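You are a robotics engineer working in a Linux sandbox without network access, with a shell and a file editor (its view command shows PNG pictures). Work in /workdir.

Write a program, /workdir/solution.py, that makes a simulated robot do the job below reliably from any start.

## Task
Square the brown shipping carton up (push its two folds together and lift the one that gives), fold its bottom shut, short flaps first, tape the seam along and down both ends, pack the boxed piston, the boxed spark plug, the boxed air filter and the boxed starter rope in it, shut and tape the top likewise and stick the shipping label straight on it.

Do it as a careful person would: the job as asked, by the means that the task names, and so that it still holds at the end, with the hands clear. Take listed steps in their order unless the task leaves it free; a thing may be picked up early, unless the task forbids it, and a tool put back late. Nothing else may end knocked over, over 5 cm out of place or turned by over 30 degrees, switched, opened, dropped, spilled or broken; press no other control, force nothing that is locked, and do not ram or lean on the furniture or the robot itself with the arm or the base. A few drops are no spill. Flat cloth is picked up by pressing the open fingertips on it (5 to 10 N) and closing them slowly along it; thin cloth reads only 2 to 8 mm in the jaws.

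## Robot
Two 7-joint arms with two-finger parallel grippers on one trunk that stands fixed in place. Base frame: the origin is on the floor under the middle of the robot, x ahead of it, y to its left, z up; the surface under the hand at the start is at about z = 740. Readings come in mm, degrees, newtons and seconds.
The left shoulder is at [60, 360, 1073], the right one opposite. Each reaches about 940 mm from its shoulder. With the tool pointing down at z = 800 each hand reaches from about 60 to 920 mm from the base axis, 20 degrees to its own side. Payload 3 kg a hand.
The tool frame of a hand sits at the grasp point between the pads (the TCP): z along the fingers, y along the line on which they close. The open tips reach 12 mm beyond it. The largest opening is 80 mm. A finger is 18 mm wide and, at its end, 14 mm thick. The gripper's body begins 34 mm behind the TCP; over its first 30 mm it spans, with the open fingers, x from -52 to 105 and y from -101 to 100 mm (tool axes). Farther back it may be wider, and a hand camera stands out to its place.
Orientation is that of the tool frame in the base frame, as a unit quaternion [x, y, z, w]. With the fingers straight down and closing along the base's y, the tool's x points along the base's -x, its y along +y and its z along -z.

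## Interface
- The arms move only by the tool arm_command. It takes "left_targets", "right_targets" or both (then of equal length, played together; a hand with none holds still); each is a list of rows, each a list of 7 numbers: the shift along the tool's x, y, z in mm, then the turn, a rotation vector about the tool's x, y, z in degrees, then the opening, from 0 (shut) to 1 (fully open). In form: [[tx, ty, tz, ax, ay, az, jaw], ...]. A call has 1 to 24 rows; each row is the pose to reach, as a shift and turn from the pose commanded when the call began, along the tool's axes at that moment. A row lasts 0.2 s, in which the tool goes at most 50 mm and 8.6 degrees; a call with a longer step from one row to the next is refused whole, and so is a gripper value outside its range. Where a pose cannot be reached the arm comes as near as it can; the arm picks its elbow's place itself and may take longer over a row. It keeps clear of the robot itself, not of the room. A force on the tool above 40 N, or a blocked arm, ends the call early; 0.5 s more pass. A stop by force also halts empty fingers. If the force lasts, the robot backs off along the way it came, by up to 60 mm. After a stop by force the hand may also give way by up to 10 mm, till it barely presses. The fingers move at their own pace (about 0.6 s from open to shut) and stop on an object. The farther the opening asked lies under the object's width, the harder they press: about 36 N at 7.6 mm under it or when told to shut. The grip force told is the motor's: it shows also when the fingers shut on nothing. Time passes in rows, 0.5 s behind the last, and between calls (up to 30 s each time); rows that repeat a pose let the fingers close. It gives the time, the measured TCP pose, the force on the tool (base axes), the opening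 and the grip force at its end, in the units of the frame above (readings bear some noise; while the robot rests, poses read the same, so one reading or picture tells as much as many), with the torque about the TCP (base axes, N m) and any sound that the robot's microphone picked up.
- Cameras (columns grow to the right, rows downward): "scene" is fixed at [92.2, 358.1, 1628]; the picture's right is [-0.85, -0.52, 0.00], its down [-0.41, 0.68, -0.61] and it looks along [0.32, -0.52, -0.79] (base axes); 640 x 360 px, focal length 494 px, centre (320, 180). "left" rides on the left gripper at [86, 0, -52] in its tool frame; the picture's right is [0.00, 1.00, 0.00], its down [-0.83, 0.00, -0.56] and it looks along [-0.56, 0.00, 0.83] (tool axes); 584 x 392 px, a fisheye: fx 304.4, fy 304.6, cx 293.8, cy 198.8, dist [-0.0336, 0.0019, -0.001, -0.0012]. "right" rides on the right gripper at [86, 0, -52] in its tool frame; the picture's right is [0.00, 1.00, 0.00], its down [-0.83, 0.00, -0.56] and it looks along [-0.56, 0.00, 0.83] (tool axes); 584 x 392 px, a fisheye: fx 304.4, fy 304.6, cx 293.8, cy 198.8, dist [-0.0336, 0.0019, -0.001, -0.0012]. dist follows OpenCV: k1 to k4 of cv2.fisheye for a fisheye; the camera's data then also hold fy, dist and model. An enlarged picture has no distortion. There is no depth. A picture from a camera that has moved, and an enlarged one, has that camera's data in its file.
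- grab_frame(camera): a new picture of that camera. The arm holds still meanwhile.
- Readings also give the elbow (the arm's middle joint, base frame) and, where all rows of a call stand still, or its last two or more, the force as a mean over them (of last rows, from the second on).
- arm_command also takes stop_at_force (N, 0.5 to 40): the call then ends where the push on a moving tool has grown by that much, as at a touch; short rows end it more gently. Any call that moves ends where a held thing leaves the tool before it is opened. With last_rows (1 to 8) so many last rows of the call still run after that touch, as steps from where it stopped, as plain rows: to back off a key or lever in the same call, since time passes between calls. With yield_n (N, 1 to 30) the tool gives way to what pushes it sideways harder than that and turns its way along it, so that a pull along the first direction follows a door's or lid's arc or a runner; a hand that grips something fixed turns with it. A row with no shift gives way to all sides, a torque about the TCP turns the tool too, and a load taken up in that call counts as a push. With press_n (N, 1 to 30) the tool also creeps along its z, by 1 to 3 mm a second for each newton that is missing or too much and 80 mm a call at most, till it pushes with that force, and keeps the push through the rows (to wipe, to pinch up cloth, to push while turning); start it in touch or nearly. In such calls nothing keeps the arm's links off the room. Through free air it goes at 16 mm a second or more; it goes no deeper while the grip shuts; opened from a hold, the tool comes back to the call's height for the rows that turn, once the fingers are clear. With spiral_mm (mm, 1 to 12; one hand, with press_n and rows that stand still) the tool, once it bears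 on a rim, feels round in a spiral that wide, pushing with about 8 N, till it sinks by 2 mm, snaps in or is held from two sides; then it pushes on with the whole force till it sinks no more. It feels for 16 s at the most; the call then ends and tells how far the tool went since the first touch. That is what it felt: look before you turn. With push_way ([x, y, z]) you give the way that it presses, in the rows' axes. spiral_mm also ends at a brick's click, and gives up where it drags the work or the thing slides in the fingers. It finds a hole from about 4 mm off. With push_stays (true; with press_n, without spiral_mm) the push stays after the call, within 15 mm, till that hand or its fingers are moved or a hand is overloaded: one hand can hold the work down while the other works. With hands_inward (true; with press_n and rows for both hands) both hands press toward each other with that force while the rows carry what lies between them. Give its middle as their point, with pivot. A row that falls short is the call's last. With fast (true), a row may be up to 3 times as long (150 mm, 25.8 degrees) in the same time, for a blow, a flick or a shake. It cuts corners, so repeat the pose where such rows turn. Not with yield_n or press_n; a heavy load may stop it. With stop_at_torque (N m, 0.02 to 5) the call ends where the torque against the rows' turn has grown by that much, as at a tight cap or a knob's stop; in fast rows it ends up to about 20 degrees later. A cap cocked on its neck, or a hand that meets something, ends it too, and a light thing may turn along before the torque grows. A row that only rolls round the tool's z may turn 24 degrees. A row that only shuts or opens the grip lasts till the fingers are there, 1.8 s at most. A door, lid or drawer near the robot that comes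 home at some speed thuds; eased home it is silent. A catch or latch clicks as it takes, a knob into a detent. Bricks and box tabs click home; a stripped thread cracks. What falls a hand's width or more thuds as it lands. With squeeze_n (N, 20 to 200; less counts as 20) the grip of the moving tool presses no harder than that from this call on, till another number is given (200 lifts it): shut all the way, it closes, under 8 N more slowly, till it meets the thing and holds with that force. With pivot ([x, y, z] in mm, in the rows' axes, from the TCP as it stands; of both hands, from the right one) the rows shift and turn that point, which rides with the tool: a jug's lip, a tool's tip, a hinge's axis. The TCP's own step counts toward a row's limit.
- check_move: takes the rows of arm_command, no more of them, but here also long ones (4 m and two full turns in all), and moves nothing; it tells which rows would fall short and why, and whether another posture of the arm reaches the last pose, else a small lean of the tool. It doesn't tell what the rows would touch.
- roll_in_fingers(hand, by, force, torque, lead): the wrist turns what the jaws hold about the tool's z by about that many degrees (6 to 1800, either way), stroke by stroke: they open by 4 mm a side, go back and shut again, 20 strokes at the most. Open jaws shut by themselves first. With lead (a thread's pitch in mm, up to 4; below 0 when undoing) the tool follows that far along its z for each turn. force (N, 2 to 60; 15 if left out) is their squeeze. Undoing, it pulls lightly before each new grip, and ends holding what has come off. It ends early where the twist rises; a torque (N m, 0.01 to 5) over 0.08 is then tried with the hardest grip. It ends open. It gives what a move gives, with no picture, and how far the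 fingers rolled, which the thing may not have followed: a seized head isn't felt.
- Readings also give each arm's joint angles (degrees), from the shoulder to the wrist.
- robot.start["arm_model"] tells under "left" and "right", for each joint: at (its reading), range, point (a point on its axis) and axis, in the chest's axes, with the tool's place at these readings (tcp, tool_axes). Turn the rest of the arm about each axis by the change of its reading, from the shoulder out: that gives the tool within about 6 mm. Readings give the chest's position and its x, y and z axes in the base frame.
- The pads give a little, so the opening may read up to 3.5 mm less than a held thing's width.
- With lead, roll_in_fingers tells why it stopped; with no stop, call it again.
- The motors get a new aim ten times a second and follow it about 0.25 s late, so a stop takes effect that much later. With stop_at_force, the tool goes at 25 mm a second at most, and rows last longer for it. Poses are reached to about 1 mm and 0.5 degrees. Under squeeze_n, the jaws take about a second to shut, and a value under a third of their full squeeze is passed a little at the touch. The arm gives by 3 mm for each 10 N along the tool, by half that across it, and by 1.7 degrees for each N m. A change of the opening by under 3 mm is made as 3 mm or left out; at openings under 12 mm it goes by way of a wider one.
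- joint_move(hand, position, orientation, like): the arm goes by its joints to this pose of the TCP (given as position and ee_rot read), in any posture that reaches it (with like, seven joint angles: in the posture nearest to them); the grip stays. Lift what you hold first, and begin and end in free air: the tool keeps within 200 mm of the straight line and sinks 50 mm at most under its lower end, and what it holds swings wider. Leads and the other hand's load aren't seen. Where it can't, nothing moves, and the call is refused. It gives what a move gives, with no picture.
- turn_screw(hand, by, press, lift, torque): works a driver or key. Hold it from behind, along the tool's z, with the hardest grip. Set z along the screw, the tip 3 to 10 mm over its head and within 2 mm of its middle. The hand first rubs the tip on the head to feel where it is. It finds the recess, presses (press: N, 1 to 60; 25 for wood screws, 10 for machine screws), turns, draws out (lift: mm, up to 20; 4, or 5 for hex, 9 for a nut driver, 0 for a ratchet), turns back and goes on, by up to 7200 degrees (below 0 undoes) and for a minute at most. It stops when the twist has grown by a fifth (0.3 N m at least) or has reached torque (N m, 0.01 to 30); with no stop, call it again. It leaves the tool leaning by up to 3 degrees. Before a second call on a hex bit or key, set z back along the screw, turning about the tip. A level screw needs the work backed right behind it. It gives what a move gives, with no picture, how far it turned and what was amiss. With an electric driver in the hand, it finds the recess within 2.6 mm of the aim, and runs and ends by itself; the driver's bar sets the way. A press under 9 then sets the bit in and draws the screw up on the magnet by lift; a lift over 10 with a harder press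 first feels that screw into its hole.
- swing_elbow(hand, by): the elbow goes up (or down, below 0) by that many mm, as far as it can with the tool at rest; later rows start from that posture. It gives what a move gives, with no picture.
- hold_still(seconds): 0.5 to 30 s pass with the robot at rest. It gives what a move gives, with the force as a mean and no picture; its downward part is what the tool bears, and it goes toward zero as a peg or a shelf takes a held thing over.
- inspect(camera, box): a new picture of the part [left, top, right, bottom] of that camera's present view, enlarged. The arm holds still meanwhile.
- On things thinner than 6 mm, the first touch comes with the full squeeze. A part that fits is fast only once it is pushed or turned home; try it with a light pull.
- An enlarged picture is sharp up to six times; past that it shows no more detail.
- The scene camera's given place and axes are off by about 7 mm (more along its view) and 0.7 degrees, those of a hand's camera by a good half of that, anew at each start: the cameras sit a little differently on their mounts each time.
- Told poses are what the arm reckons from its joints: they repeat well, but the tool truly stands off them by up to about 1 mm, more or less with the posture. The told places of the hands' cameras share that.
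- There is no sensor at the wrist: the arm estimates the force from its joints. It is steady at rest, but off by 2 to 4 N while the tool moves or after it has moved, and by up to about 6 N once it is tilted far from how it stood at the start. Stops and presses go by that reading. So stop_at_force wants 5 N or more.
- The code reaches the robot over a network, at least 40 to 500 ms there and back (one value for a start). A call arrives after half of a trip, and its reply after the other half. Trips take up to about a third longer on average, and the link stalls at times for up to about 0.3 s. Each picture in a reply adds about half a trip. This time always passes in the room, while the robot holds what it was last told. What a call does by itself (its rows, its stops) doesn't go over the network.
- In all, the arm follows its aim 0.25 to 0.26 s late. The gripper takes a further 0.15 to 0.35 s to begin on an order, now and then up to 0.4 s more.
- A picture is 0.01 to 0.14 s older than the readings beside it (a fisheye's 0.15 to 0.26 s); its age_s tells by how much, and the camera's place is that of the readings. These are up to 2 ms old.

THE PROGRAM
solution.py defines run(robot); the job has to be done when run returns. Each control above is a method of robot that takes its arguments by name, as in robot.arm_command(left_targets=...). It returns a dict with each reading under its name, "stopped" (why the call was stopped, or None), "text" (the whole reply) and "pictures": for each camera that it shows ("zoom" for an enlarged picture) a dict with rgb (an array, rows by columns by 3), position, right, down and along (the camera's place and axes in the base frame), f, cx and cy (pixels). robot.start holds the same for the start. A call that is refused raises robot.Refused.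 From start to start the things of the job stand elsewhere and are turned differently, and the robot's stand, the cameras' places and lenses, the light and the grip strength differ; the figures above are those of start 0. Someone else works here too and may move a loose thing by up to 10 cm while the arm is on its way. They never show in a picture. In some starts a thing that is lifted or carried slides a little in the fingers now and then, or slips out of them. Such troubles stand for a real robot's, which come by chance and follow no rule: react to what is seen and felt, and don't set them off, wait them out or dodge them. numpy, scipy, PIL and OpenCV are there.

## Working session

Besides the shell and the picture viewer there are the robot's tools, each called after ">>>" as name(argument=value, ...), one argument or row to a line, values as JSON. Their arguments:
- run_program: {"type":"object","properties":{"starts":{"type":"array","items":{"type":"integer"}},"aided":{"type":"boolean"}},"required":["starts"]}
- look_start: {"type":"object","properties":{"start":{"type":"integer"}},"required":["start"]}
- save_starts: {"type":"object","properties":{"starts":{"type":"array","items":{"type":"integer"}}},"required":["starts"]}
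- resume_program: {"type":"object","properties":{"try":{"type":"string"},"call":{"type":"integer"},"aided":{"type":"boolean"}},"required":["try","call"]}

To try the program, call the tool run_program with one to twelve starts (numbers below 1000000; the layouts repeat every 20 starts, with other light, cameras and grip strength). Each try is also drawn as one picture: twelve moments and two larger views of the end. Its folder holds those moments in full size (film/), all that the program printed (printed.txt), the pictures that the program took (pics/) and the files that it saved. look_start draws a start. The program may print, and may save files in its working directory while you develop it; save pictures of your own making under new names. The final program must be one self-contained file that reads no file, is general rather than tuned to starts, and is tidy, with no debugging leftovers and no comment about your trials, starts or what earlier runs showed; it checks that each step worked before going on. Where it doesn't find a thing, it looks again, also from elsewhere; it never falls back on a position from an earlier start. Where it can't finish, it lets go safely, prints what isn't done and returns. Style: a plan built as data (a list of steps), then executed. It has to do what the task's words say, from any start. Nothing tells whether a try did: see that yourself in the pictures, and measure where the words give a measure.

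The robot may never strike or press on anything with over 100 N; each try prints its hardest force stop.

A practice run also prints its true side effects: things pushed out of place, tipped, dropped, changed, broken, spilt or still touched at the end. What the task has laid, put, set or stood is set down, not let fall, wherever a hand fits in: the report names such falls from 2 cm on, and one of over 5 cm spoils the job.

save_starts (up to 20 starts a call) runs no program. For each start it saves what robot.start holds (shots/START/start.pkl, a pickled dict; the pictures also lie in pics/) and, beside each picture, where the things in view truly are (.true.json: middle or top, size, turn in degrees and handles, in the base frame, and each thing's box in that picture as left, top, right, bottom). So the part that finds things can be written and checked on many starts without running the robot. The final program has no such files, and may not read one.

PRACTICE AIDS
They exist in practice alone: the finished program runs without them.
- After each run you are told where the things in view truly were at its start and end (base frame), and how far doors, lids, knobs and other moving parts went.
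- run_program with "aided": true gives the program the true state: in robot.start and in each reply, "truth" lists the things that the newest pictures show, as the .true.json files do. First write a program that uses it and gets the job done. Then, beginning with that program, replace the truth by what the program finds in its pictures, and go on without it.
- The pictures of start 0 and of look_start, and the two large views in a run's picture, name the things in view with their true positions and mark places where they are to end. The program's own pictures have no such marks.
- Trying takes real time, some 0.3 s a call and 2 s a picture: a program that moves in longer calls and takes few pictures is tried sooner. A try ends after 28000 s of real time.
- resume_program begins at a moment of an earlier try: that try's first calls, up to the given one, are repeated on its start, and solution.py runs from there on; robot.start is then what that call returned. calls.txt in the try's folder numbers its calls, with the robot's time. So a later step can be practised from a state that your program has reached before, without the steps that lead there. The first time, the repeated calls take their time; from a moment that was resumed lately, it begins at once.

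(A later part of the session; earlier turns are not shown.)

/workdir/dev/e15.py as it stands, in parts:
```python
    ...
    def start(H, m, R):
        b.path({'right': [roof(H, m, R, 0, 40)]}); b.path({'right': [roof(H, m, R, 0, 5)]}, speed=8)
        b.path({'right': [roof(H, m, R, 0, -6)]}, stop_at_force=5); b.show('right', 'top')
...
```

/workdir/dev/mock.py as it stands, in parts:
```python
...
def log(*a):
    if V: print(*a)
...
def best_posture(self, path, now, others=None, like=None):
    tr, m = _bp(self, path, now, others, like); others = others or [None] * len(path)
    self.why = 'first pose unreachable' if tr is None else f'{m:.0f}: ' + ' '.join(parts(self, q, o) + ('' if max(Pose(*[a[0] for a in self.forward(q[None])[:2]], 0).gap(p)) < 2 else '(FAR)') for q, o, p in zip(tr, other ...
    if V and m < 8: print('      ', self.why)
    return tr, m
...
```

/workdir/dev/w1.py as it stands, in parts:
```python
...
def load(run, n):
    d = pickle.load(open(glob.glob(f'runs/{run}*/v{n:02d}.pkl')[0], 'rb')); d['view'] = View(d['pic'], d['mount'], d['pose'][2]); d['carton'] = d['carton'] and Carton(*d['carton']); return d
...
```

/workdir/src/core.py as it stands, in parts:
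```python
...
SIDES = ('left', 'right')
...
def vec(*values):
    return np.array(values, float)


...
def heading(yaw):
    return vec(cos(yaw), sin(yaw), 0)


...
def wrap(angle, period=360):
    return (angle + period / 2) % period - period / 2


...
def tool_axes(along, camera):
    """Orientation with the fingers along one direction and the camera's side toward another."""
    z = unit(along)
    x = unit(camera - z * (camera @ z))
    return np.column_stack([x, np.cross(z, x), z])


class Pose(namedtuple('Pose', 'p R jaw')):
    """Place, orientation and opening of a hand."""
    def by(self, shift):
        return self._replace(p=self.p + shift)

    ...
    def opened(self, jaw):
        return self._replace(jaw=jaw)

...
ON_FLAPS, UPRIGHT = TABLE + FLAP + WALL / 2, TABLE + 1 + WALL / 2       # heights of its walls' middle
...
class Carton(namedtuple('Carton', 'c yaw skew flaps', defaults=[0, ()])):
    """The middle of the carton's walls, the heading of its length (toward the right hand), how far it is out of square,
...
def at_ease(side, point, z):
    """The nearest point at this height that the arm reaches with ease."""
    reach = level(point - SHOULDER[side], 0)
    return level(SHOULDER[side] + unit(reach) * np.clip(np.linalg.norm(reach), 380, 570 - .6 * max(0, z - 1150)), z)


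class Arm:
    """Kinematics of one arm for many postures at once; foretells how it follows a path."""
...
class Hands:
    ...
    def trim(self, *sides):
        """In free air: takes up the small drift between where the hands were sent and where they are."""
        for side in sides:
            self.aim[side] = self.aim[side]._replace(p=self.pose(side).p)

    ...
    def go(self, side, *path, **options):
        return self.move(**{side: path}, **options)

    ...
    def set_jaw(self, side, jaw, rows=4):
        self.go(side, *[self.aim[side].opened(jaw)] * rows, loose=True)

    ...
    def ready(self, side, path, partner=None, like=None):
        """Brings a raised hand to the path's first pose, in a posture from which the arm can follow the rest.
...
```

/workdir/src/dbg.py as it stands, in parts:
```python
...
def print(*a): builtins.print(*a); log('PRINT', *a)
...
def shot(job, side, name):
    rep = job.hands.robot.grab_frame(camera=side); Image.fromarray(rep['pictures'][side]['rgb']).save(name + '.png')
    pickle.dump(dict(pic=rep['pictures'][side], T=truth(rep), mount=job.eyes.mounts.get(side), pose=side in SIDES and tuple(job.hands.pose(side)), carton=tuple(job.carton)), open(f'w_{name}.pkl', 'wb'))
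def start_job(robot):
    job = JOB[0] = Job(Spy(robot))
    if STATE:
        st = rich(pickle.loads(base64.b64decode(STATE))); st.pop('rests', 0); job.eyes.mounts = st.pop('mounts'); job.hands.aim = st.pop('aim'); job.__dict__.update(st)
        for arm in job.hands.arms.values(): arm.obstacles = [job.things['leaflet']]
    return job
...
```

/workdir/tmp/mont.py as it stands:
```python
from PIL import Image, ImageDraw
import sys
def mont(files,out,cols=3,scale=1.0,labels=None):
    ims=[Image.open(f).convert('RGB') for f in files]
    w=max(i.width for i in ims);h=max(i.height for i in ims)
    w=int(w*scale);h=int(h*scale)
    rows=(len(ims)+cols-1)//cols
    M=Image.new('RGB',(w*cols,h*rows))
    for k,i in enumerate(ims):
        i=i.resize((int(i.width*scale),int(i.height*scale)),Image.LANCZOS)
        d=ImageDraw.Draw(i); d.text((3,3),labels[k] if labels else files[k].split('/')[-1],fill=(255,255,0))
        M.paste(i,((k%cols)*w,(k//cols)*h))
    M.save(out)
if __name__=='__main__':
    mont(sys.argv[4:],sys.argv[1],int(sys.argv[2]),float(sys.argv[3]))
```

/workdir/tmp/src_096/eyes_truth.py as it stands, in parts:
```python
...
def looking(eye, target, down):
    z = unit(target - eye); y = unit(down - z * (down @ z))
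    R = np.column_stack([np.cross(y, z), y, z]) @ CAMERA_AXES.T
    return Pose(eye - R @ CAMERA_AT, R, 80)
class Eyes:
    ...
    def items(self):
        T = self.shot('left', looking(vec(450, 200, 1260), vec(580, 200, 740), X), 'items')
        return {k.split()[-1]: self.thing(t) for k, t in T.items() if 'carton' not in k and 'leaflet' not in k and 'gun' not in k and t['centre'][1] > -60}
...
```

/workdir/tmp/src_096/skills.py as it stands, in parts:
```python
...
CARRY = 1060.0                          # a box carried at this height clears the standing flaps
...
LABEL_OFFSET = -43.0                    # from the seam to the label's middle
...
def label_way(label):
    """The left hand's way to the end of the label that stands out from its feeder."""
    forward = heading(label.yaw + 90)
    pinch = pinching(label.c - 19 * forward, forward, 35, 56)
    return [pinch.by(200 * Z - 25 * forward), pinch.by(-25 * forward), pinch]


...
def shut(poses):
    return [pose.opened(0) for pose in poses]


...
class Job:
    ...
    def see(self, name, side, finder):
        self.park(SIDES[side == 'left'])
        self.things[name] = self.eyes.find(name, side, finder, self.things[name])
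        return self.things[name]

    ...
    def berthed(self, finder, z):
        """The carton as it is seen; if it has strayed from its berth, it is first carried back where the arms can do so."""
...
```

```bash
cd /workdir; grep -n "def looking" -A10 src/*.py; cat > tmp/x6.py <<'E'
def L(job, tag, sides=('right',)):
    for s in sides: shot(job, s, f'L{tag}_{s}')
    t = job.hands.robot.T.get('shipping label'); c = job.carton
    log('  L', tag, t and ((np.array([c.along, c.across, Z]) @ (vec(*t['centre']) - c.top)).round(1), round(wrap(t['yaw'] - c.yaw - 90, 180), 1), t['tilt']), [(k, v) for k, v in job.hands.robot.T.items() if 'label' in k and 'now' in v])
def lay_label(self):
    hands, carton = self.hands, self.berthed(find_shut_carton, UPRIGHT)
    label = self.see('label', 'left', find_label)
    (above, before, pinch), lay = label_way(label), partial(laying, carton)
    spot = carton.top + LABEL_OFFSET * carton.across
    hands.ready('right', [looking(spot + 200 * carton.along - 150 * carton.across + 150 * Z, spot, -Z)])
    swivel = heading(label.yaw + (carton.yaw - 90 - label.yaw) % 360 / 2)
    carried = shut([above, above._replace(p=at_ease('left', above.p, CARRY)),
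                    Pose(at_ease('left', (label.c + carton.c) / 2, CARRY), tool_axes(-Z, swivel), 0), lay(47, 35, 90)])
    hands.ready('left', [above, before, pinch, *carried, lay(47, 35), lay(0, 58), lay(0, 58, 120)])
    hands.go('left', before.by(40 * Z), speed=25)
    hands.trim('left')
    hands.go('left', before, pinch, speed=8)
    hands.set_jaw('left', 0, 6); L(self, 0, ['left'])
    hands.go('left', before.opened(0).by(50 * Z), speed=4, loose=True); L(self, 1, ['left'])
    hands.go('left', *carried, speed=20, spin=5, loose=True); L(self, 2, SIDES)
    hands.go('left', lay(47, 35, 10), speed=10, loose=True); L(self, 3)
    hands.trim('left')
    hands.go('left', lay(47, 35, -1), lay(35, 41), lay(25, 47), lay(12, 54), lay(0, 58, 2.5), speed=4, loose=True); L(self, 4, SIDES)
    hands.set_jaw('left', 16); L(self, 5, SIDES)
    hands.go('left', lay(0, 58, 2.5, 16, 10), speed=3, loose=True); L(self, 6)
    hands.go('left', lay(0, 58, 2.5, 16, 30), speed=3, loose=True); L(self, 7)
    hands.go('left', lay(0, 58, 120, 16, 30), speed=20); L(self, 8)
def run(robot):
    job = start_job(robot)
    try: lay_label(job)
    except Exception: log(traceback.format_exc()[-900:])
E
src/mk 096_start800 20 -x tmp/x6.py; cat dev/mock.py | head -90
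```

```text
src/eyes_truth.py:3:def looking(eye, target, down):
src/eyes_truth.py-4-    z = unit(target - eye); y = unit(down - z * (down @ z))
src/eyes_truth.py-5-    R = np.column_stack([np.cross(y, z), y, z]) @ CAMERA_AXES.T
src/eyes_truth.py-6-    return Pose(eye - R @ CAMERA_AT, R, 80)
src/eyes_truth.py-7-class Eyes:
src/eyes_truth.py-8-    def __init__(self, robot, hands):
src/eyes_truth.py-9-        self.robot, self.hands, self.n = robot, hands, 0
src/eyes_truth.py-10-    def shot(self, side, pose, tag):
src/eyes_truth.py-11-        self.hands.ready(side, [pose])
src/eyes_truth.py-12-        rep = self.robot.grab_frame(camera=side); T = truth(rep); self.n += 1
src/eyes_truth.py-13-        pickle.dump((rep['pictures'][side], T, self.hands.pose(side)._asdict()), open(f'v{self.n:02d}_{tag}.pkl', 'wb'))
--
src/view.py:8:def looking(eye, target, down):
src/view.py-9-    """The hand's pose that puts its camera at eye, looking at target."""
src/view.py-10-    z = unit(target - eye)
src/view.py-11-    y = unit(down - z * (down @ z))
src/view.py-12-    R = np.column_stack([np.cross(y, z), y, z]) @ CAMERA_AXES.T
src/view.py-13-    return Pose(eye - R @ CAMERA_AT, R, 80)
src/view.py-14-
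src/view.py-15-
src/view.py-16-def blurred(image, sigma):
src/view.py-17-    return cv2.GaussianBlur(image, (0, 0), sigma, borderType=cv2.BORDER_CONSTANT)
src/view.py-18-
resume 096_start800 511
ok 1915 lines
"""usage: python3 dev/mock.py layouts... ; kinematic dry run of the plan in tmp/plan.py"""
import sys, os, pickle, json, glob, builtins, traceback, time
os.chdir('/workdir/tmp')
for f in ('core', 'view', 'find', 'skills', 'plan'): exec(open(f'/workdir/src/{f}.py').read())
np.set_printoptions(precision=0, suppress=True, linewidth=200)
V = os.environ.get('V')
def log(*a):
    if V: print(*a)
def layout(s):
    T = {}
    for f in glob.glob(f'/workdir/shots/{s}/pics/*.true.json'):
        d = json.load(open(f)); d = d['things'] if isinstance(d, dict) else d
        for t in d: T[t['name']] = t
    extra = json.load(open('/workdir/dev/extra.json')).get(str(s), {})
    T.update(extra); return T
def boxpts(x0, x1, y0, y1, z0, z1, n=(3, 3, 3)): return [(x, y, z) for x in np.linspace(x0, x1, n[0]) for y in np.linspace(y0, y1, n[1]) for z in np.linspace(z0, z1, n[2])]
BODY = np.array(boxpts(-20, 20, -100, 100, -36, -100, (2, 11, 3)) + boxpts(-52, -28, -16, 16, -46, -82, (2, 2, 2)) + [(x, y, z) for y in (-13, 13) for x, z in ((78, -48), (95, -59), (115, -72), (105, -90))])
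def mock_points(jaw): return np.vstack([BODY] + [boxpts(-8.7, 8.7, s * jaw / 2, s * (jaw / 2 + 13.5), 12.4, -20, (2, 2, 2)) for s in (-1, 1)])
class Robot:
    class Refused(Exception): pass
    def __init__(s, n):
        s.start = pickle.load(open(f'/workdir/shots/{n}/start.pkl', 'rb')); s.T = layout(n)
        s.arms = {k: Arm(s.start, k) for k in SIDES}; s.Q = {k: vec(*s.start[k + '_joint angles']) for k in SIDES}
        s.aim = {k: s.pose(k) for k in SIDES}; s.t = 0; s.reset(); s.calls = 0; s.jaw = {k: 80 for k in SIDES}
    def reset(s): s.worst = {'left': 99, 'right': 99, 'apart': 999, 'leaf': 999, 'obj': (999, '')}; s.jm = 0
    def pose(s, k):
        p, R, *_ = s.arms[k].forward(s.Q[k][None]); return Pose(p[0], R[0], 80)
    def reply(s, stopped=None, text='heard: snap'):
        r = dict(stopped=stopped, text=text, time=s.t); s.calls += 1
        for k in SIDES:
            q = s.pose(k); r[k + '_position'] = q.p; r[k + '_ee_rot'] = Rotation.from_matrix(q.R).as_quat(); r[k + '_gripper_width'] = s.jaw[k]
            r[k + '_wrist_force'] = vec(0, 0, 0); r[k + '_joint angles'] = s.Q[k]; r[k + '_finger_force'] = 0; r[k + '_torque'] = vec(0, 0, 0)
        return r
    def check(s):
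        B = {k: s.hands.arms[k].balls(s.Q[k][None])[0] for k in SIDES}
        for k in SIDES:
            s.worst[k] = min(s.worst[k], s.hands.arms[k].comfort(s.Q[k][None], None)[0])
            c = B[k][:, :3]; r = B[k][:, 3]; d = s.leaf.distances(c) - r
            if V == '2' and d.min() < min(0, s.worst['leaf']): print(k, d.argmin(), c[d.argmin()], s.Q[k])
            s.worst['leaf'] = min(s.worst['leaf'], d.min())
            q = s.pose(k); P = q.p + mock_points(s.jaw[k]) @ q.R.T
            for name, box in s.boxes.items():
                if any(w in s.step for w in ((['tape the'] if 'gun' in name else ['label'] if name in ('label', 'feeder') else [name]))): continue
                d = abs((P - box.c) @ box.axes) - box.size / 2; d = np.linalg.norm(np.maximum(d, 0), axis=1) + np.minimum(d.max(1), 0)
                e = abs((c[14:19] - box.c) @ box.axes) - box.size / 2; e = np.linalg.norm(np.maximum(e, 0), axis=1) - r[14:19]
                s.worst['obj'] = min(s.worst['obj'], (min(d.min(), e.min()), k[0] + ':' + name))
        s.worst['apart'] = min(s.worst['apart'], (cdist(B['left'][:, :3], B['right'][:, :3]) - B['right'][:, 3] - B['left'][:, 3:]).min())
    def arm_command(s, **kw):
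        rows = {k: kw[k + '_targets'] for k in SIDES if k + '_targets' in kw}; st = dict(s.aim); n = len(next(iter(rows.values()))); assert n <= 24
        for i in range(n):
            for k, rr in rows.items():
                row = np.array(rr[i]); q = Pose(st[k].p + st[k].R @ row[:3], st[k].R @ Rotation.from_rotvec(row[3:6], degrees=True).as_matrix(), 80)
                g = s.aim[k].gap(q); assert kw.get('fast') or (g[0] <= 50.01 and g[1] <= 8.61), g
                s.aim[k] = q; s.jaw[k] = row[6] * 80 or 22
                for _ in range(3): s.Q[k] = np.clip(s.arms[k].step(s.Q[k][None], q)[0][0], s.arms[k].low, s.arms[k].high)
                if max(s.pose(k).gap(q)) > 2: s.aim[k] = s.pose(k); return s.reply(None, 'out of reach')
            s.check(); s.t += .2
        s.t += .9
        return s.reply('as much as was asked' if 'stop_at_force' in kw else None)
    def joint_move(s, hand, position, orientation, like):
        q = Pose(vec(*position), Rotation.from_quat(orientation).as_matrix(), 80); Q = vec(*like)
        for _ in range(5): Q = s.arms[hand].step(Q[None], q)[0][0]
        Q0 = s.Q[hand]; keep = dict(s.worst)
        for k in np.linspace(0, 1, 9):
            s.Q[hand] = Q0 + k * (Q - Q0); s.check()
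        s.worst.update({k: keep[k] for k in SIDES}); s.worst[hand] = min(s.worst[hand], min(s.hands.arms[hand].room(s.hands.arms[hand].balls((Q0 + k * (Q - Q0))[None]))[0] for k in np.linspace(0, 1, 9)))
        if s.hands.arms[hand].load: LOADED.append(int(abs(Q - Q0).max()))
        s.aim[hand] = q; s.jm += 1; s.t += 3.5; log('    jm', hand, Q); return s.reply()
    def hold_still(s, seconds): assert seconds >= .5; s.t += seconds; return s.reply()
NAMES = ['q1','q2','q3','q4','q5','q6','q7','sing','elbz','wall','wristz','mast','other']
def parts(arm, q, other=None):
    Q = q[None]; B = arm.balls(Q); centres, radii = B[..., :3], B[0, :, 3]; elbow, wrist = centres[:, 5:7].mean(1), centres[:, 14:16]
    m = [*np.minimum(np.minimum(Q - arm.low, arm.high - Q)[0], [99, 99, 99, 1.5 * (174 + 11 * min(0, sin(q[4])) * abs(sin(q[2])) - q[3]), 99, 99, 99]), q[5] - 3, (elbow[0, 2] - 1020) / 4, arm.room(B)[0], (wrist[..., 2].min() - 820) / 2, (np.hypot(centres[..., 0], centres[..., 1]) - radii - 60).min() / 3,
         99 if other is None else (cdist(centres[0], other[:, :3]) - radii[:, None] - other[:, 3]).min() / 2]
    return f'{NAMES[int(np.argmin(m))]}={min(m):.0f}'
_bp = Arm.best_posture
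def best_posture(self, path, now, others=None, like=None):
    tr, m = _bp(self, path, now, others, like); others = others or [None] * len(path)
    self.why = 'first pose unreachable' if tr is None else f'{m:.0f}: ' + ' '.join(parts(self, q, o) + ('' if max(Pose(*[a[0] for a in self.forward(q[None])[:2]], 0).gap(p)) < 2 else '(FAR)') for q, o, p in zip(tr, others, path)) + f' q0={tr[0]}'
    if V and m < 8: print('      ', self.why)
    return tr, m
Arm.best_posture = best_posture

ROBOT = [None]; LOADED = []
def thing(name):
    t = ROBOT[0].T[name]
    if name == 'red tape gun': return Thing(vec(*t['centre']) + turn(Z, t['yaw']) @ vec(-37.1, -16.9, 0), t['yaw'], vec(0, 0, 0))
    return Thing(vec(*t['centre']), t['yaw'], vec(*t['size']))
class View:
    picture = None
```

>>> resume_program(
  try="096_start800",
  call=511,
  aided=true,
)

```text
start 800: the program ran to its end; ended at 1038 s after 8 calls; force stops 0; side effects: none; picture: runs/097_start800/film.png
truly, at the start (base frame, mm): brown shipping carton middle [420.0, -132.0, 742.0], turned -89.0 degrees; boxed piston middle [419.0, 200.0, 768.0], turned -29.0 degrees; brown shipping carton inside top [375.0, -134.0, 828.0], turned -89.0 degrees; boxed spark plug middle [392.0, 298.0, 753.0], turned 90.0 degrees; boxed air filter middle [530.0, 92.0, 757.0], turned 147.0 degrees; boxed starter rope middle [361.0, 101.0, 755.0], turned -157.0 degrees; shipping label middle [646.0, 185.0, 815.0], turned -99.0 degrees; carton leaflet middle [779.0, -184.0, 873.0], turned -82.0 degrees; label feeder middle [672.0, 181.0, 777.0], turned -99.0 degrees; brown shipping carton back top flap middle [518.0, -300.0, 752.0], turned to 0.0 degrees (shut 90.0, open 0.0); brown shipping carton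 front top flap middle [514.0, -130.0, 742.0], turned to 0.0 degrees (shut 90.0, open 0.0); brown shipping carton left top flap middle [509.0, -95.0, 749.0], turned to 0.0 degrees (shut 90.0, open 0.0); brown shipping carton back wall middle [424.0, -302.0, 752.0], turned to 178.0 degrees (shut 90.0, open 0.0); brown shipping carton left wall middle [419.0, -97.0, 749.0], turned to 2.0 degrees (shut 90.0, open 0.0); red tape gun middle [494.0, -506.0, 769.0], turned 2.0 degrees; brown shipping carton back bottom flap middle [330.0, -305.0, 752.0], turned to 0.0 degrees (shut 90.0, open 0.0)
truly, at the end (base frame, mm): brown shipping carton middle [556.0, -242.0, 792.0], turned -121.0 degrees; shipping label middle [646.0, 185.0, 815.0], turned -99.0 degrees; label feeder middle [672.0, 181.0, 777.0], turned -99.0 degrees; red tape gun middle [502.0, -509.0, 769.0], turned 2.0 degrees; brown shipping carton right top flap middle [438.0, -267.0, 838.0], turned to 91.1 degrees (shut 90.0, open 0.0); brown shipping carton right wall middle [417.0, -305.0, 792.0], turned to 87.8 degrees (shut 90.0, open 0.0); brown shipping carton front top flap middle [519.0, -220.0, 843.0], turned to 90.2 degrees (shut 90.0, open 0.0); brown shipping carton back top flap middle [441.0, -181.0, 843.0], turned to 90.3 degrees (shut 90.0, open 0.0)
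truly, parts that move: brown shipping carton back top flap turns from 90 (shut) to 0 (open) degrees: 0 at the start, -2.6 to 90.3 on the way, 90.3 at the end; brown shipping carton front top flap turns from 90 (shut) to 0 (open) degrees: 0 at the start, -2.1 to 90.3 on the way, 90.2 at the end; brown shipping carton left top flap turns from 90 (shut) to 0 (open) degrees: 0 at the start, -0.3 to 154.3 on the way, 90.3 at the end; brown shipping carton back wall turns from 90 (shut) to 0 (open) degrees: 178 at the start, 45 to 178 on the way, 92.2 at the end; brown shipping carton left wall turns from 90 (shut) to 0 (open) degrees: 2 at the start, 2 to 135 on the way, 87.8 at the end; brown shipping carton back bottom flap turns from 90 (shut) to 0 (open) degrees: 0 at the start, -1.5 to 90.3 on the way, 90 at the end; brown shipping carton front bottom flap turns from 90 (shut) to 0 (open) degrees: 0 at the start, -1.5 to 90.3 on the way, 90 at the end; brown shipping carton left bottom flap turns from 90 (shut) to 0 (open) degrees: 0 at the start, -0.3 to 153.8 on the way, 89.8 at the end
```

```bash
cd /workdir; cat runs/097_start800/log.txt | cut -c1-250
```

```text
  . #1 ready+24 | ql [-12,-35,18,141,10,72,0]
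  . #2 ready+24 | qr [-3,-1,19,97,9,112,17]
   v01 shut_carton .16,.96 [ 483.3 -201.3] 239.9  skew 1 [78. 81. 51. 50.] | bt=90 ft=90 lt=90 lw=88 rt=91 rw=88 0s
  . #5 ready+24 | qr [-18,-28,-5,138,-2,70,-22]
  . #6 ready+24 | ql [-6,22,26,78,-1,103,19]
   v02 label .72,1.00 [645.6 186.6] 262.0 err [-0.4  1.6] 1.0 0s
Traceback (most recent call last):
  File "solution.py", line 1914, in run
    try: lay_label(job)
         ~~~~~~~~~^^^^^
  File "solution.py", line 1894, in lay_label
    hands.ready('right', [looking(spot + 200 * carton.along - 150 * carton.across + 150 * Z, spot, -Z)])
    ~~~~~~~~~~~^^^^^^^^^^^^^^^^^^^^^^^^^^^^^^^^^^^^^^^^^^^^^^^^^^^^^^^^^^^^^^^^^^^^^^^^^^^^^^^^^^^^^^^^^
  File "solution.py", line 423, in ready
    raise Trouble(f'the {side} arm has no posture for this')
<run_path>.Trouble: the right arm has no posture for this
```

```bash
cd /workdir; sed -n 90,200p dev/mock.py; cat > tmp/t1.py <<'E'
import pickle
for f in ('core','view','find','skills','plan'): exec(open(f'/workdir/src/{f}.py').read())
np.set_printoptions(precision=0, suppress=True, linewidth=200)
st=pickle.load(open('/workdir/shots/0/start.pkl','rb')); arm=Arm(st,'right')
c=Carton(vec(483,-201,792),240); spot=c.top+LABEL_OFFSET*c.across
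for a,b,h in ((200,-150,150),(200,-50,170),(220,0,150),(150,100,150),(50,200,130),(0,220,120),(100,180,120)):
    for down in (-Z,X,Z):
        p=looking(spot+a*c.along+b*c.across+h*Z,spot,down); print(a,b,h,down,p.p, arm.best_posture([p],arm.at)[1].__round__())
E
python3 tmp/t1.py
```

```text
    picture = None
    def __init__(s, *a): pass
    def from_nearer(s, by): return s
def view(self, side): self.views[side] = View(); return self.views[side]
Eyes.view = view
calibrate = lambda views: np.zeros(3)
find_table_edge = lambda views: ROBOT[0].edge
def find_tube(views, guess, reach):
    if reach > 200: c = ROBOT[0].T['brown shipping carton']; return Carton(level(vec(*c['centre']) + 85 * heading(c['yaw']), TABLE + 5), c['yaw'] % 360, -88)
    return guess._replace(c=level(guess.c, TABLE + BOARD + 85 * cos(guess.skew)))
def find_carton(views, guess, reach): return guess._replace(flaps=(90, 90, 44, 44)[:len(guess.flaps)])
find_shut_carton = lambda views, guess, reach: guess
find_gun = lambda views, guess, reach: thing('red tape gun')
find_box = lambda name, views, guess, reach: thing('boxed ' + name) if reach > 60 else guess
gapes = lambda view, carton: sys._getframe(1).f_code.co_name != 'turn_upright'
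taped_share = shows_inside = lambda *a: 1
find_label = lambda views, guess, reach: guess if guess.c[2] > 830 else thing('shipping label')._replace(size=LABEL)
find_leaflet = lambda views, guess, reach: ROBOT[0].leaf
def require(c, m):
    if not c and 'room' in m: raise Trouble(m)
def check_square(self): self.carton = self.carton._replace(skew=0); self.see_carton(find_tube)
def bear(self, pose, normal, force, unloaded):
    off = -normal * (3 if abs(normal[2]) < .5 else 0)
    self.hands.go('right', pose.by(off)); BEARS.append(1)
    if len(BEARS) == int(os.environ.get('INJ', 0)):
        self.hands.robot.reset(); self.let_go(); w = self.hands.robot.worst; print('   let go', self.held.keys(), {k: np.round(v) if k != 'obj' else v for k, v in w.items()}); raise Trouble('injected')
    return off
BEARS = []
Job.bear = bear
DRAGS, _dc = [], Job.draw_clear
def draw_clear(self, *a): DRAGS.append(1); _dc(self, *a)
Job.draw_clear = draw_clear
if os.path.exists('/workdir/tmp/plan.py'): exec(open('/workdir/tmp/plan.py').read())
def dry(n):
    BEARS.clear(); robot = ROBOT[0] = Robot(n); robot.edge = robot.T['red tape gun']['centre'][0] - 214; lf = json.load(open(f'/workdir/tmp/leaf{n}.json')); robot.leaf = Thing(vec(*lf[:3]), lf[3], LEAFLET, -27)
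    job = Job(robot); robot.hands = job.hands; out = []; t0 = time.process_time()
    g, lab = thing('red tape gun'), thing('shipping label')
    robot.boxes = B = {k: thing('boxed ' + k) for k in BOXES}; B['label'] = lab.part(*PARTS['label'][0]); B['feeder'] = lab.part(*PARTS['label'][1])
    B['gunA'] = g.part(vec(-52, 0, 0), vec(130, 22, 28)); B.update({f'gunB{k}': g.part(HUB, vec(106, 28, 52))._replace(yaw=30 * k) for k in range(6)}); B['gunC'] = g.part(vec(177, -32, 0), vec(24, 24, 52))
    for step in PLAN[int(os.environ.get('A', 0)):int(os.environ.get('B', 99))]:
        robot.reset(); bad = ''; name = robot.step = step.name; c0 = job.carton
        try: step.action(job); (check_square if 'square' in name else step.check)(job)
        except Trouble as e: bad = ' !!' + str(e) + ' @' + ','.join(f.name for f in traceback.extract_tb(e.__traceback__)[2:]) + ('\n      ' + job.hands.arms[str(e).split()[1]].why if 'posture' in str(e) else '')
        if 'square' in name and not bad: out.append(f'{c0.c[:2]}{c0.yaw:.0f}>{(job.carton.c - 45 * job.carton.along - c0.c)[:2]}{job.carton.yaw:.0f}')
        if LOADED: out.append(f'L{LOADED}'); LOADED.clear()
        if 'upright' in name and not bad: out.append(f'berth{job.berth.c[:2]}')
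        if 'pack' in name: B.pop(name[9:]); out += ['DRAG ' + name[9:]] * len(DRAGS); DRAGS.clear()
        short = ''.join(w[:3] for w in name.split() if w not in ('the', 'flap', 'fold', 'carton'))
        w = robot.worst; msg = f"{short}[l{w['left']:.0f} r{w['right']:.0f} a{w['apart']:.0f} f{w['leaf']:.0f} {w['obj'][1]}{w['obj'][0]:.0f} j{robot.jm}]{bad}"
        if V or bad or min(w['left'], w['right']) < 2.5 or w['apart'] < 2 or w['leaf'] < 5 or w['obj'][0] < 6: out.append(msg)
        log(msg)
        if bad: break
    print(n, f'e{robot.edge:.0f} t{robot.t:.0f} c{robot.calls} cpu{time.process_time() - t0:.0f}', *([] if V else out), flush=True)
for n in map(int, sys.argv[1:]): dry(n)
200 -150 150 [-0. -0. -1.] [ 268. -255.  914.] -99
200 -150 150 [1. 0. 0.] [ 314. -265.  977.] -28
200 -150 150 [0. 0. 1.] [ 308. -238.  985.] -30
200 -50 170 [-0. -0. -1.] [ 333. -296.  926.] -18
200 -50 170 [1. 0. 0.] [ 387. -292.  975.] 15
200 -50 170 [0. 0. 1.] [ 370. -258.  991.] 6
220 0 150 [-0. -0. -1.] [ 362. -325.  910.] 6
220 0 150 [1. 0. 0.] [ 412. -318.  956.] 24
220 0 150 [0. 0. 1.] [ 385. -284.  980.] 6
150 100 150 [-0. -0. -1.] [ 455. -316.  906.] 37
150 100 150 [1. 0. 0.] [ 495. -288.  937.] 47
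150 100 150 [0. 0. 1.] [ 451. -263.  970.] 22
50 200 130 [-0. -0. -1.] [ 554. -285.  892.] 43
50 200 130 [1. 0. 0.] [ 572. -250.  911.] 36
50 200 130 [0. 0. 1.] [ 522. -254.  963.] 45
0 220 120 [-0. -0. -1.] [ 584. -259.  886.] 19
0 220 120 [1. 0. 0.] [ 594. -228.  899.] -99
0 220 120 [0. 0. 1.] [ 549. -239.  960.] 46
100 180 120 [-0. -0. -1.] [ 522. -307.  884.] 52
100 180 120 [1. 0. 0.] [ 549. -273.  910.] 52
100 180 120 [0. 0. 1.] [ 500. -270.  957.] 37
```

```bash
cd /workdir; sed -i 's/spot + 200 \* carton.along - 150 \* carton.across + 150 \* Z, spot, -Z)\])/spot + 100 * carton.along + 170 * carton.across + 125 * Z, spot, -Z).at(HIGH), looking(spot + 100 * carton.along + 170 * carton.across + 125 * Z, spot, -Z)]); hands.go("right", looking(spot + 100 * carton.along + 170 * carton.across + 125 * Z, spot, -Z))/' tmp/x6.py; src/mk 096_start800 20 -x tmp/x6.py
```

```text
resume 096_start800 511
ok 1915 lines
```

>>> resume_program(
  try="096_start800",
  call=511,
  aided=true,
)

```text
start 800: the program ran to its end; ended at 1091 s after 37 calls; force stops 0; side effects: none; picture: runs/098_start800/film.png
truly, at the start (base frame, mm): brown shipping carton middle [420.0, -132.0, 742.0], turned -89.0 degrees; boxed piston middle [419.0, 200.0, 768.0], turned -29.0 degrees; brown shipping carton inside top [375.0, -134.0, 828.0], turned -89.0 degrees; boxed spark plug middle [392.0, 298.0, 753.0], turned 90.0 degrees; boxed air filter middle [530.0, 92.0, 757.0], turned 147.0 degrees; boxed starter rope middle [361.0, 101.0, 755.0], turned -157.0 degrees; shipping label middle [646.0, 185.0, 815.0], turned -99.0 degrees; carton leaflet middle [779.0, -184.0, 873.0], turned -82.0 degrees; label feeder middle [672.0, 181.0, 777.0], turned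 -99.0 degrees; brown shipping carton back top flap middle [518.0, -300.0, 752.0], turned to 0.0 degrees (shut 90.0, open 0.0); brown shipping carton front top flap middle [514.0, -130.0, 742.0], turned to 0.0 degrees (shut 90.0, open 0.0); brown shipping carton left top flap middle [509.0, -95.0, 749.0], turned to 0.0 degrees (shut 90.0, open 0.0); brown shipping carton back wall middle [424.0, -302.0, 752.0], turned to 178.0 degrees (shut 90.0, open 0.0); brown shipping carton left wall middle [419.0, -97.0, 749.0], turned to 2.0 degrees (shut 90.0, open 0.0); red tape gun middle [494.0, -506.0, 769.0], turned 2.0 degrees; brown shipping carton back bottom flap middle [330.0, -305.0, 752.0], turned to 0.0 degrees (shut 90.0, open 0.0)
truly, at the end (base frame, mm): brown shipping carton middle [556.0, -242.0, 792.0], turned -121.0 degrees; shipping label middle [444.0, -185.0, 845.0], turned 150.0 degrees; brown shipping carton front top flap middle [519.0, -220.0, 843.0], turned to 90.2 degrees (shut 90.0, open 0.0); brown shipping carton right top flap middle [438.0, -267.0, 838.0], turned to 91.1 degrees (shut 90.0, open 0.0); brown shipping carton right wall middle [417.0, -304.0, 792.0], turned to 87.8 degrees (shut 90.0, open 0.0); brown shipping carton back top flap middle [441.0, -180.0, 843.0], turned to 90.2 degrees (shut 90.0, open 0.0); brown shipping carton left top flap middle [522.0, -133.0, 839.0], turned to 90.0 degrees (shut 90.0, open 0.0); brown shipping carton back wall middle [404.0, -158.0, 792.0], turned to 92.2 degrees (shut 90.0, open 0.0); brown shipping carton left wall middle [543.0, -96.0, 792.0], turned to 87.8 degrees (shut 90.0, open 0.0); red tape gun middle [502.0, -509.0, 769.0], turned 2.0 degrees; carton leaflet middle [779.0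, -184.0, 873.0], turned -82.0 degrees; label feeder middle [672.0, 181.0, 777.0], turned -99.0 degrees
truly, parts that move: brown shipping carton back top flap turns from 90 (shut) to 0 (open) degrees: 0 at the start, 0 to 90.3 on the way, 90.2 at the end; brown shipping carton front top flap turns from 90 (shut) to 0 (open) degrees: 0 at the start, 0 to 90.2 on the way, 90.2 at the end; brown shipping carton left top flap turns from 90 (shut) to 0 (open) degrees: 0 at the start, 0 to 90.3 on the way, 90 at the end; brown shipping carton back wall turns from 90 (shut) to 0 (open) degrees: 178 at the start, 92.2 to 178 on the way, 92.2 at the end; brown shipping carton left wall turns from 90 (shut) to 0 (open) degrees: 2 at the start, 2 to 87.8 on the way, 87.8 at the end; brown shipping carton back bottom flap turns from 90 (shut) to 0 (open) degrees: 0 at the start, 0 to 0 on the way, 0 at the end; brown shipping carton right top flap turns from 90 (shut) to 0 (open) degrees: 91.1 at the start, 91.1 to 91.1 on the way, 91.1 at the end; brown shipping carton right wall turns from 90 (shut) to 0 (open) degrees: 87.8 at the start, 87.8 to 87.8 on the way, 87.8 at the end
```

```bash
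cd /workdir; cat runs/098_start800/log.txt | cut -c1-200; cd runs/098_start800; python3 ../../tmp/mont.py ../../tmp/a.png 4 0.75 L0_left.png L1_left.png L2_left.png L4_left.png L2_right.png L3_right.png L4_right.png L5_right.png L5_left.png L6_right.png L7_right.png L8_right.png
```

```text
  . #1 ready+24 | ql [-12,-35,18,141,10,72,-1]
  . #2 ready+24 | qr [-3,-1,19,97,9,112,17]
   v01 shut_carton .17,.96 [ 481.9 -201.3] 239.2  skew 1 [78. 81. 51. 50.] | bt=90 ft=90 lt=90 lw=88 rt=91 rw=88 0s
  . #5 ready+24 | qr [-18,-28,-5,138,-2,70,-22]
  . #6 ready+24 | ql [-7,22,26,78,-1,103,19]
   v02 label .72,.99 [646.6 186.9] 262.7 err [0.6 1.9] 1.7 0s
  . #9 ready+24 | qr [-16,17,-2,110,60,127,43]
  . #10 lay_label+5 | r z888 d[-0.4 -0.1  0.3] F[-1.1 -2.5  5.4] w79.9 | qr [-15,43,-1,106,51,113,23]
   jm left [  42.   -7.  -19.  141. -100.   34. -160.] like [ 49.  -7. -27.]
  . #12 ready+24 | l z1034 d[ 0.2  0.  -0.5] F[ 1.2  0.3 -1.4] w55.9 | r z887 d[-0.1 -1.  -0. ] F[-0.7 -2.6  4.5] w79.9 | ql [42,-7,-19,141,-99,34,-161]
  . #13 lay_label+10 | l z874 d[-0.3  0.1 -0.2] F[ 2.2  1.4 -4.9] w55.9 | r z887 d[-0.1 -1.   0.1] F[ 0.3 -1.8  3.8] w79.9 | ql [46,17,-22,137,-120,35,-128]
  . #14 lay_label+12 | l z835 d[0.4 0.3 0.5] F[ 1.6  0.2 -3.9] w55.9 | r z887 d[ 0.  -1.   0.1] F[ 1.2 -1.8  3.6] w79.9 | ql [44,26,-21,130,-122,34,-123]
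  . #15 lay_label+13 | l z838 d[ 1.8 -0.5  3.3] F[1.3 1.7 4.1] w0.4 g25 T[ -7. -66. -21.] | r z887 d[-0.2 -1.   0.1] F[ 1.5 -1.8  3.9] w79.9 | ql [44,26,-21,130,-123,34,-122]
   MOVED shipping label [646. 185. 815.] [653.0, 187.0, 836.0] -95.0 35
  L 0 (array([-421.1,  -51.8,  -10.5]), np.float64(-64.2), 35) []
  . #17 lay_label+14 | l z885 d[ 0.4 -0.5  0.6] F[ 0.4  1.2 -4. ] w0.4 g25 T[ -5. -53. -16.] | r z887 d[ 0. -1. -0.] F[ 1.5 -2.   4. ] w79.9 | ql [46,15,-22,137,-119,34,-130]
   MOVED shipping label [653. 187. 836.] [624.0, 191.0, 850.0] -95.0 38
  L 1 (array([-409.7,  -78.7,    3.5]), np.float64(-64.2), 38) []
  . #21 lay_label+15 | l z1011 d[ 0.4 -0.  -0.5] F[-0.6  2.2 -2.8] w0.4 g25 T[-80.  16.  14.] | r z887 d[ 0. -1. -0.] F[-1.3 -1.4  4.9] w79.9 | ql [54,14,-8,120,89,42,-44]
   MOVED shipping label [624. 191. 850.] [437.0, -200.0, 970.0] 152.0 47
  L 2 (array([ 21.9, -39.2, 123.5]), np.float64(2.8), 47) []
  . #24 lay_label+16 | l z932 d[ 0.6 -0.4  0.5] F[-0.1  0.9 -3.7] w0.4 g25 T[-62.  13.  11.] | r z887 d[-0.1 -1.   0.1] F[-1.5 -1.1  4.9] w79.9 | ql [55,22,-9,118,98,43,-55]
   MOVED shipping label [ 437. -200.  970.] [437.0, -200.0, 890.0] 152.0 47
  L 3 (array([ 21.9, -39.2,  43.5]), np.float64(2.8), 47) []
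  . #26 lay_label+18 | l z880 d[-0.2  0.3  2.9] F[0.6 1.3 5.2] w0.4 g25 T[-43.  35. -19.] | r z887 d[-0.1 -0.9  0.1] F[-1.3 -0.7  4.8] w79.9 | ql [63,27,-11,117,83,24,-46]
   MOVED shipping label [ 437. -200.  890.] [439.0, -193.0, 862.0] 151.0 3
  L 4 (array([ 14.8, -41.1,  15.5]), np.float64(1.8), 2) []
  . #29 lay_label+19 | l z880 d[ 0.2 -0.1  2.8] F[ 0.4  0.3 -1.3] w16.3 | r z887 d[ 0. -1. -0.] F[-1.3 -0.7  4.7] w79.9 | ql [63,27,-11,117,82,24,-45]
  L 5 (array([ 10.4, -41.4,  12.5]), np.float64(1.8), 2) []
  . #32 lay_label+20 | l z886 d[-0.3  0.1  0.2] F[-2.2  0.5 -2.4] w16.3 | r z887 d[ 0. -1. -0.] F[-1.3 -0.8  4.7] w79.9 | ql [62,26,-11,117,82,24,-45]
  L 6 (array([  8.2, -41.6,  14.5]), np.float64(1.8), 17) []
  . #34 lay_label+21 | l z903 d[-0.3  0.6 -0.2] F[-2.2  0.6 -3.2] w16.3 | r z887 d[ 0. -1. -0.] F[-1.3 -0.8  4.7] w79.9 | ql [62,23,-12,119,79,25,-43]
   MOVED shipping label [ 442. -187.  861.] [444.0, -185.0, 845.0] 150.0 0
  L 7 (array([  5.4, -40.9,  -1.5]), np.float64(0.8), 0) []
  . #36 lay_label+22 | l z1020 d[-0.3  0.5 -0.3] F[-3.5  0.6 -4.8] w16.3 | r z887 d[-0.1 -1.  -0. ] F[-0.9 -0.9  4.1] w79.9 | ql [65,10,-16,121,57,30,-22]
  L 8 (array([  5.4, -40.9,  -1.5]), np.float64(0.8), 0) []
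```

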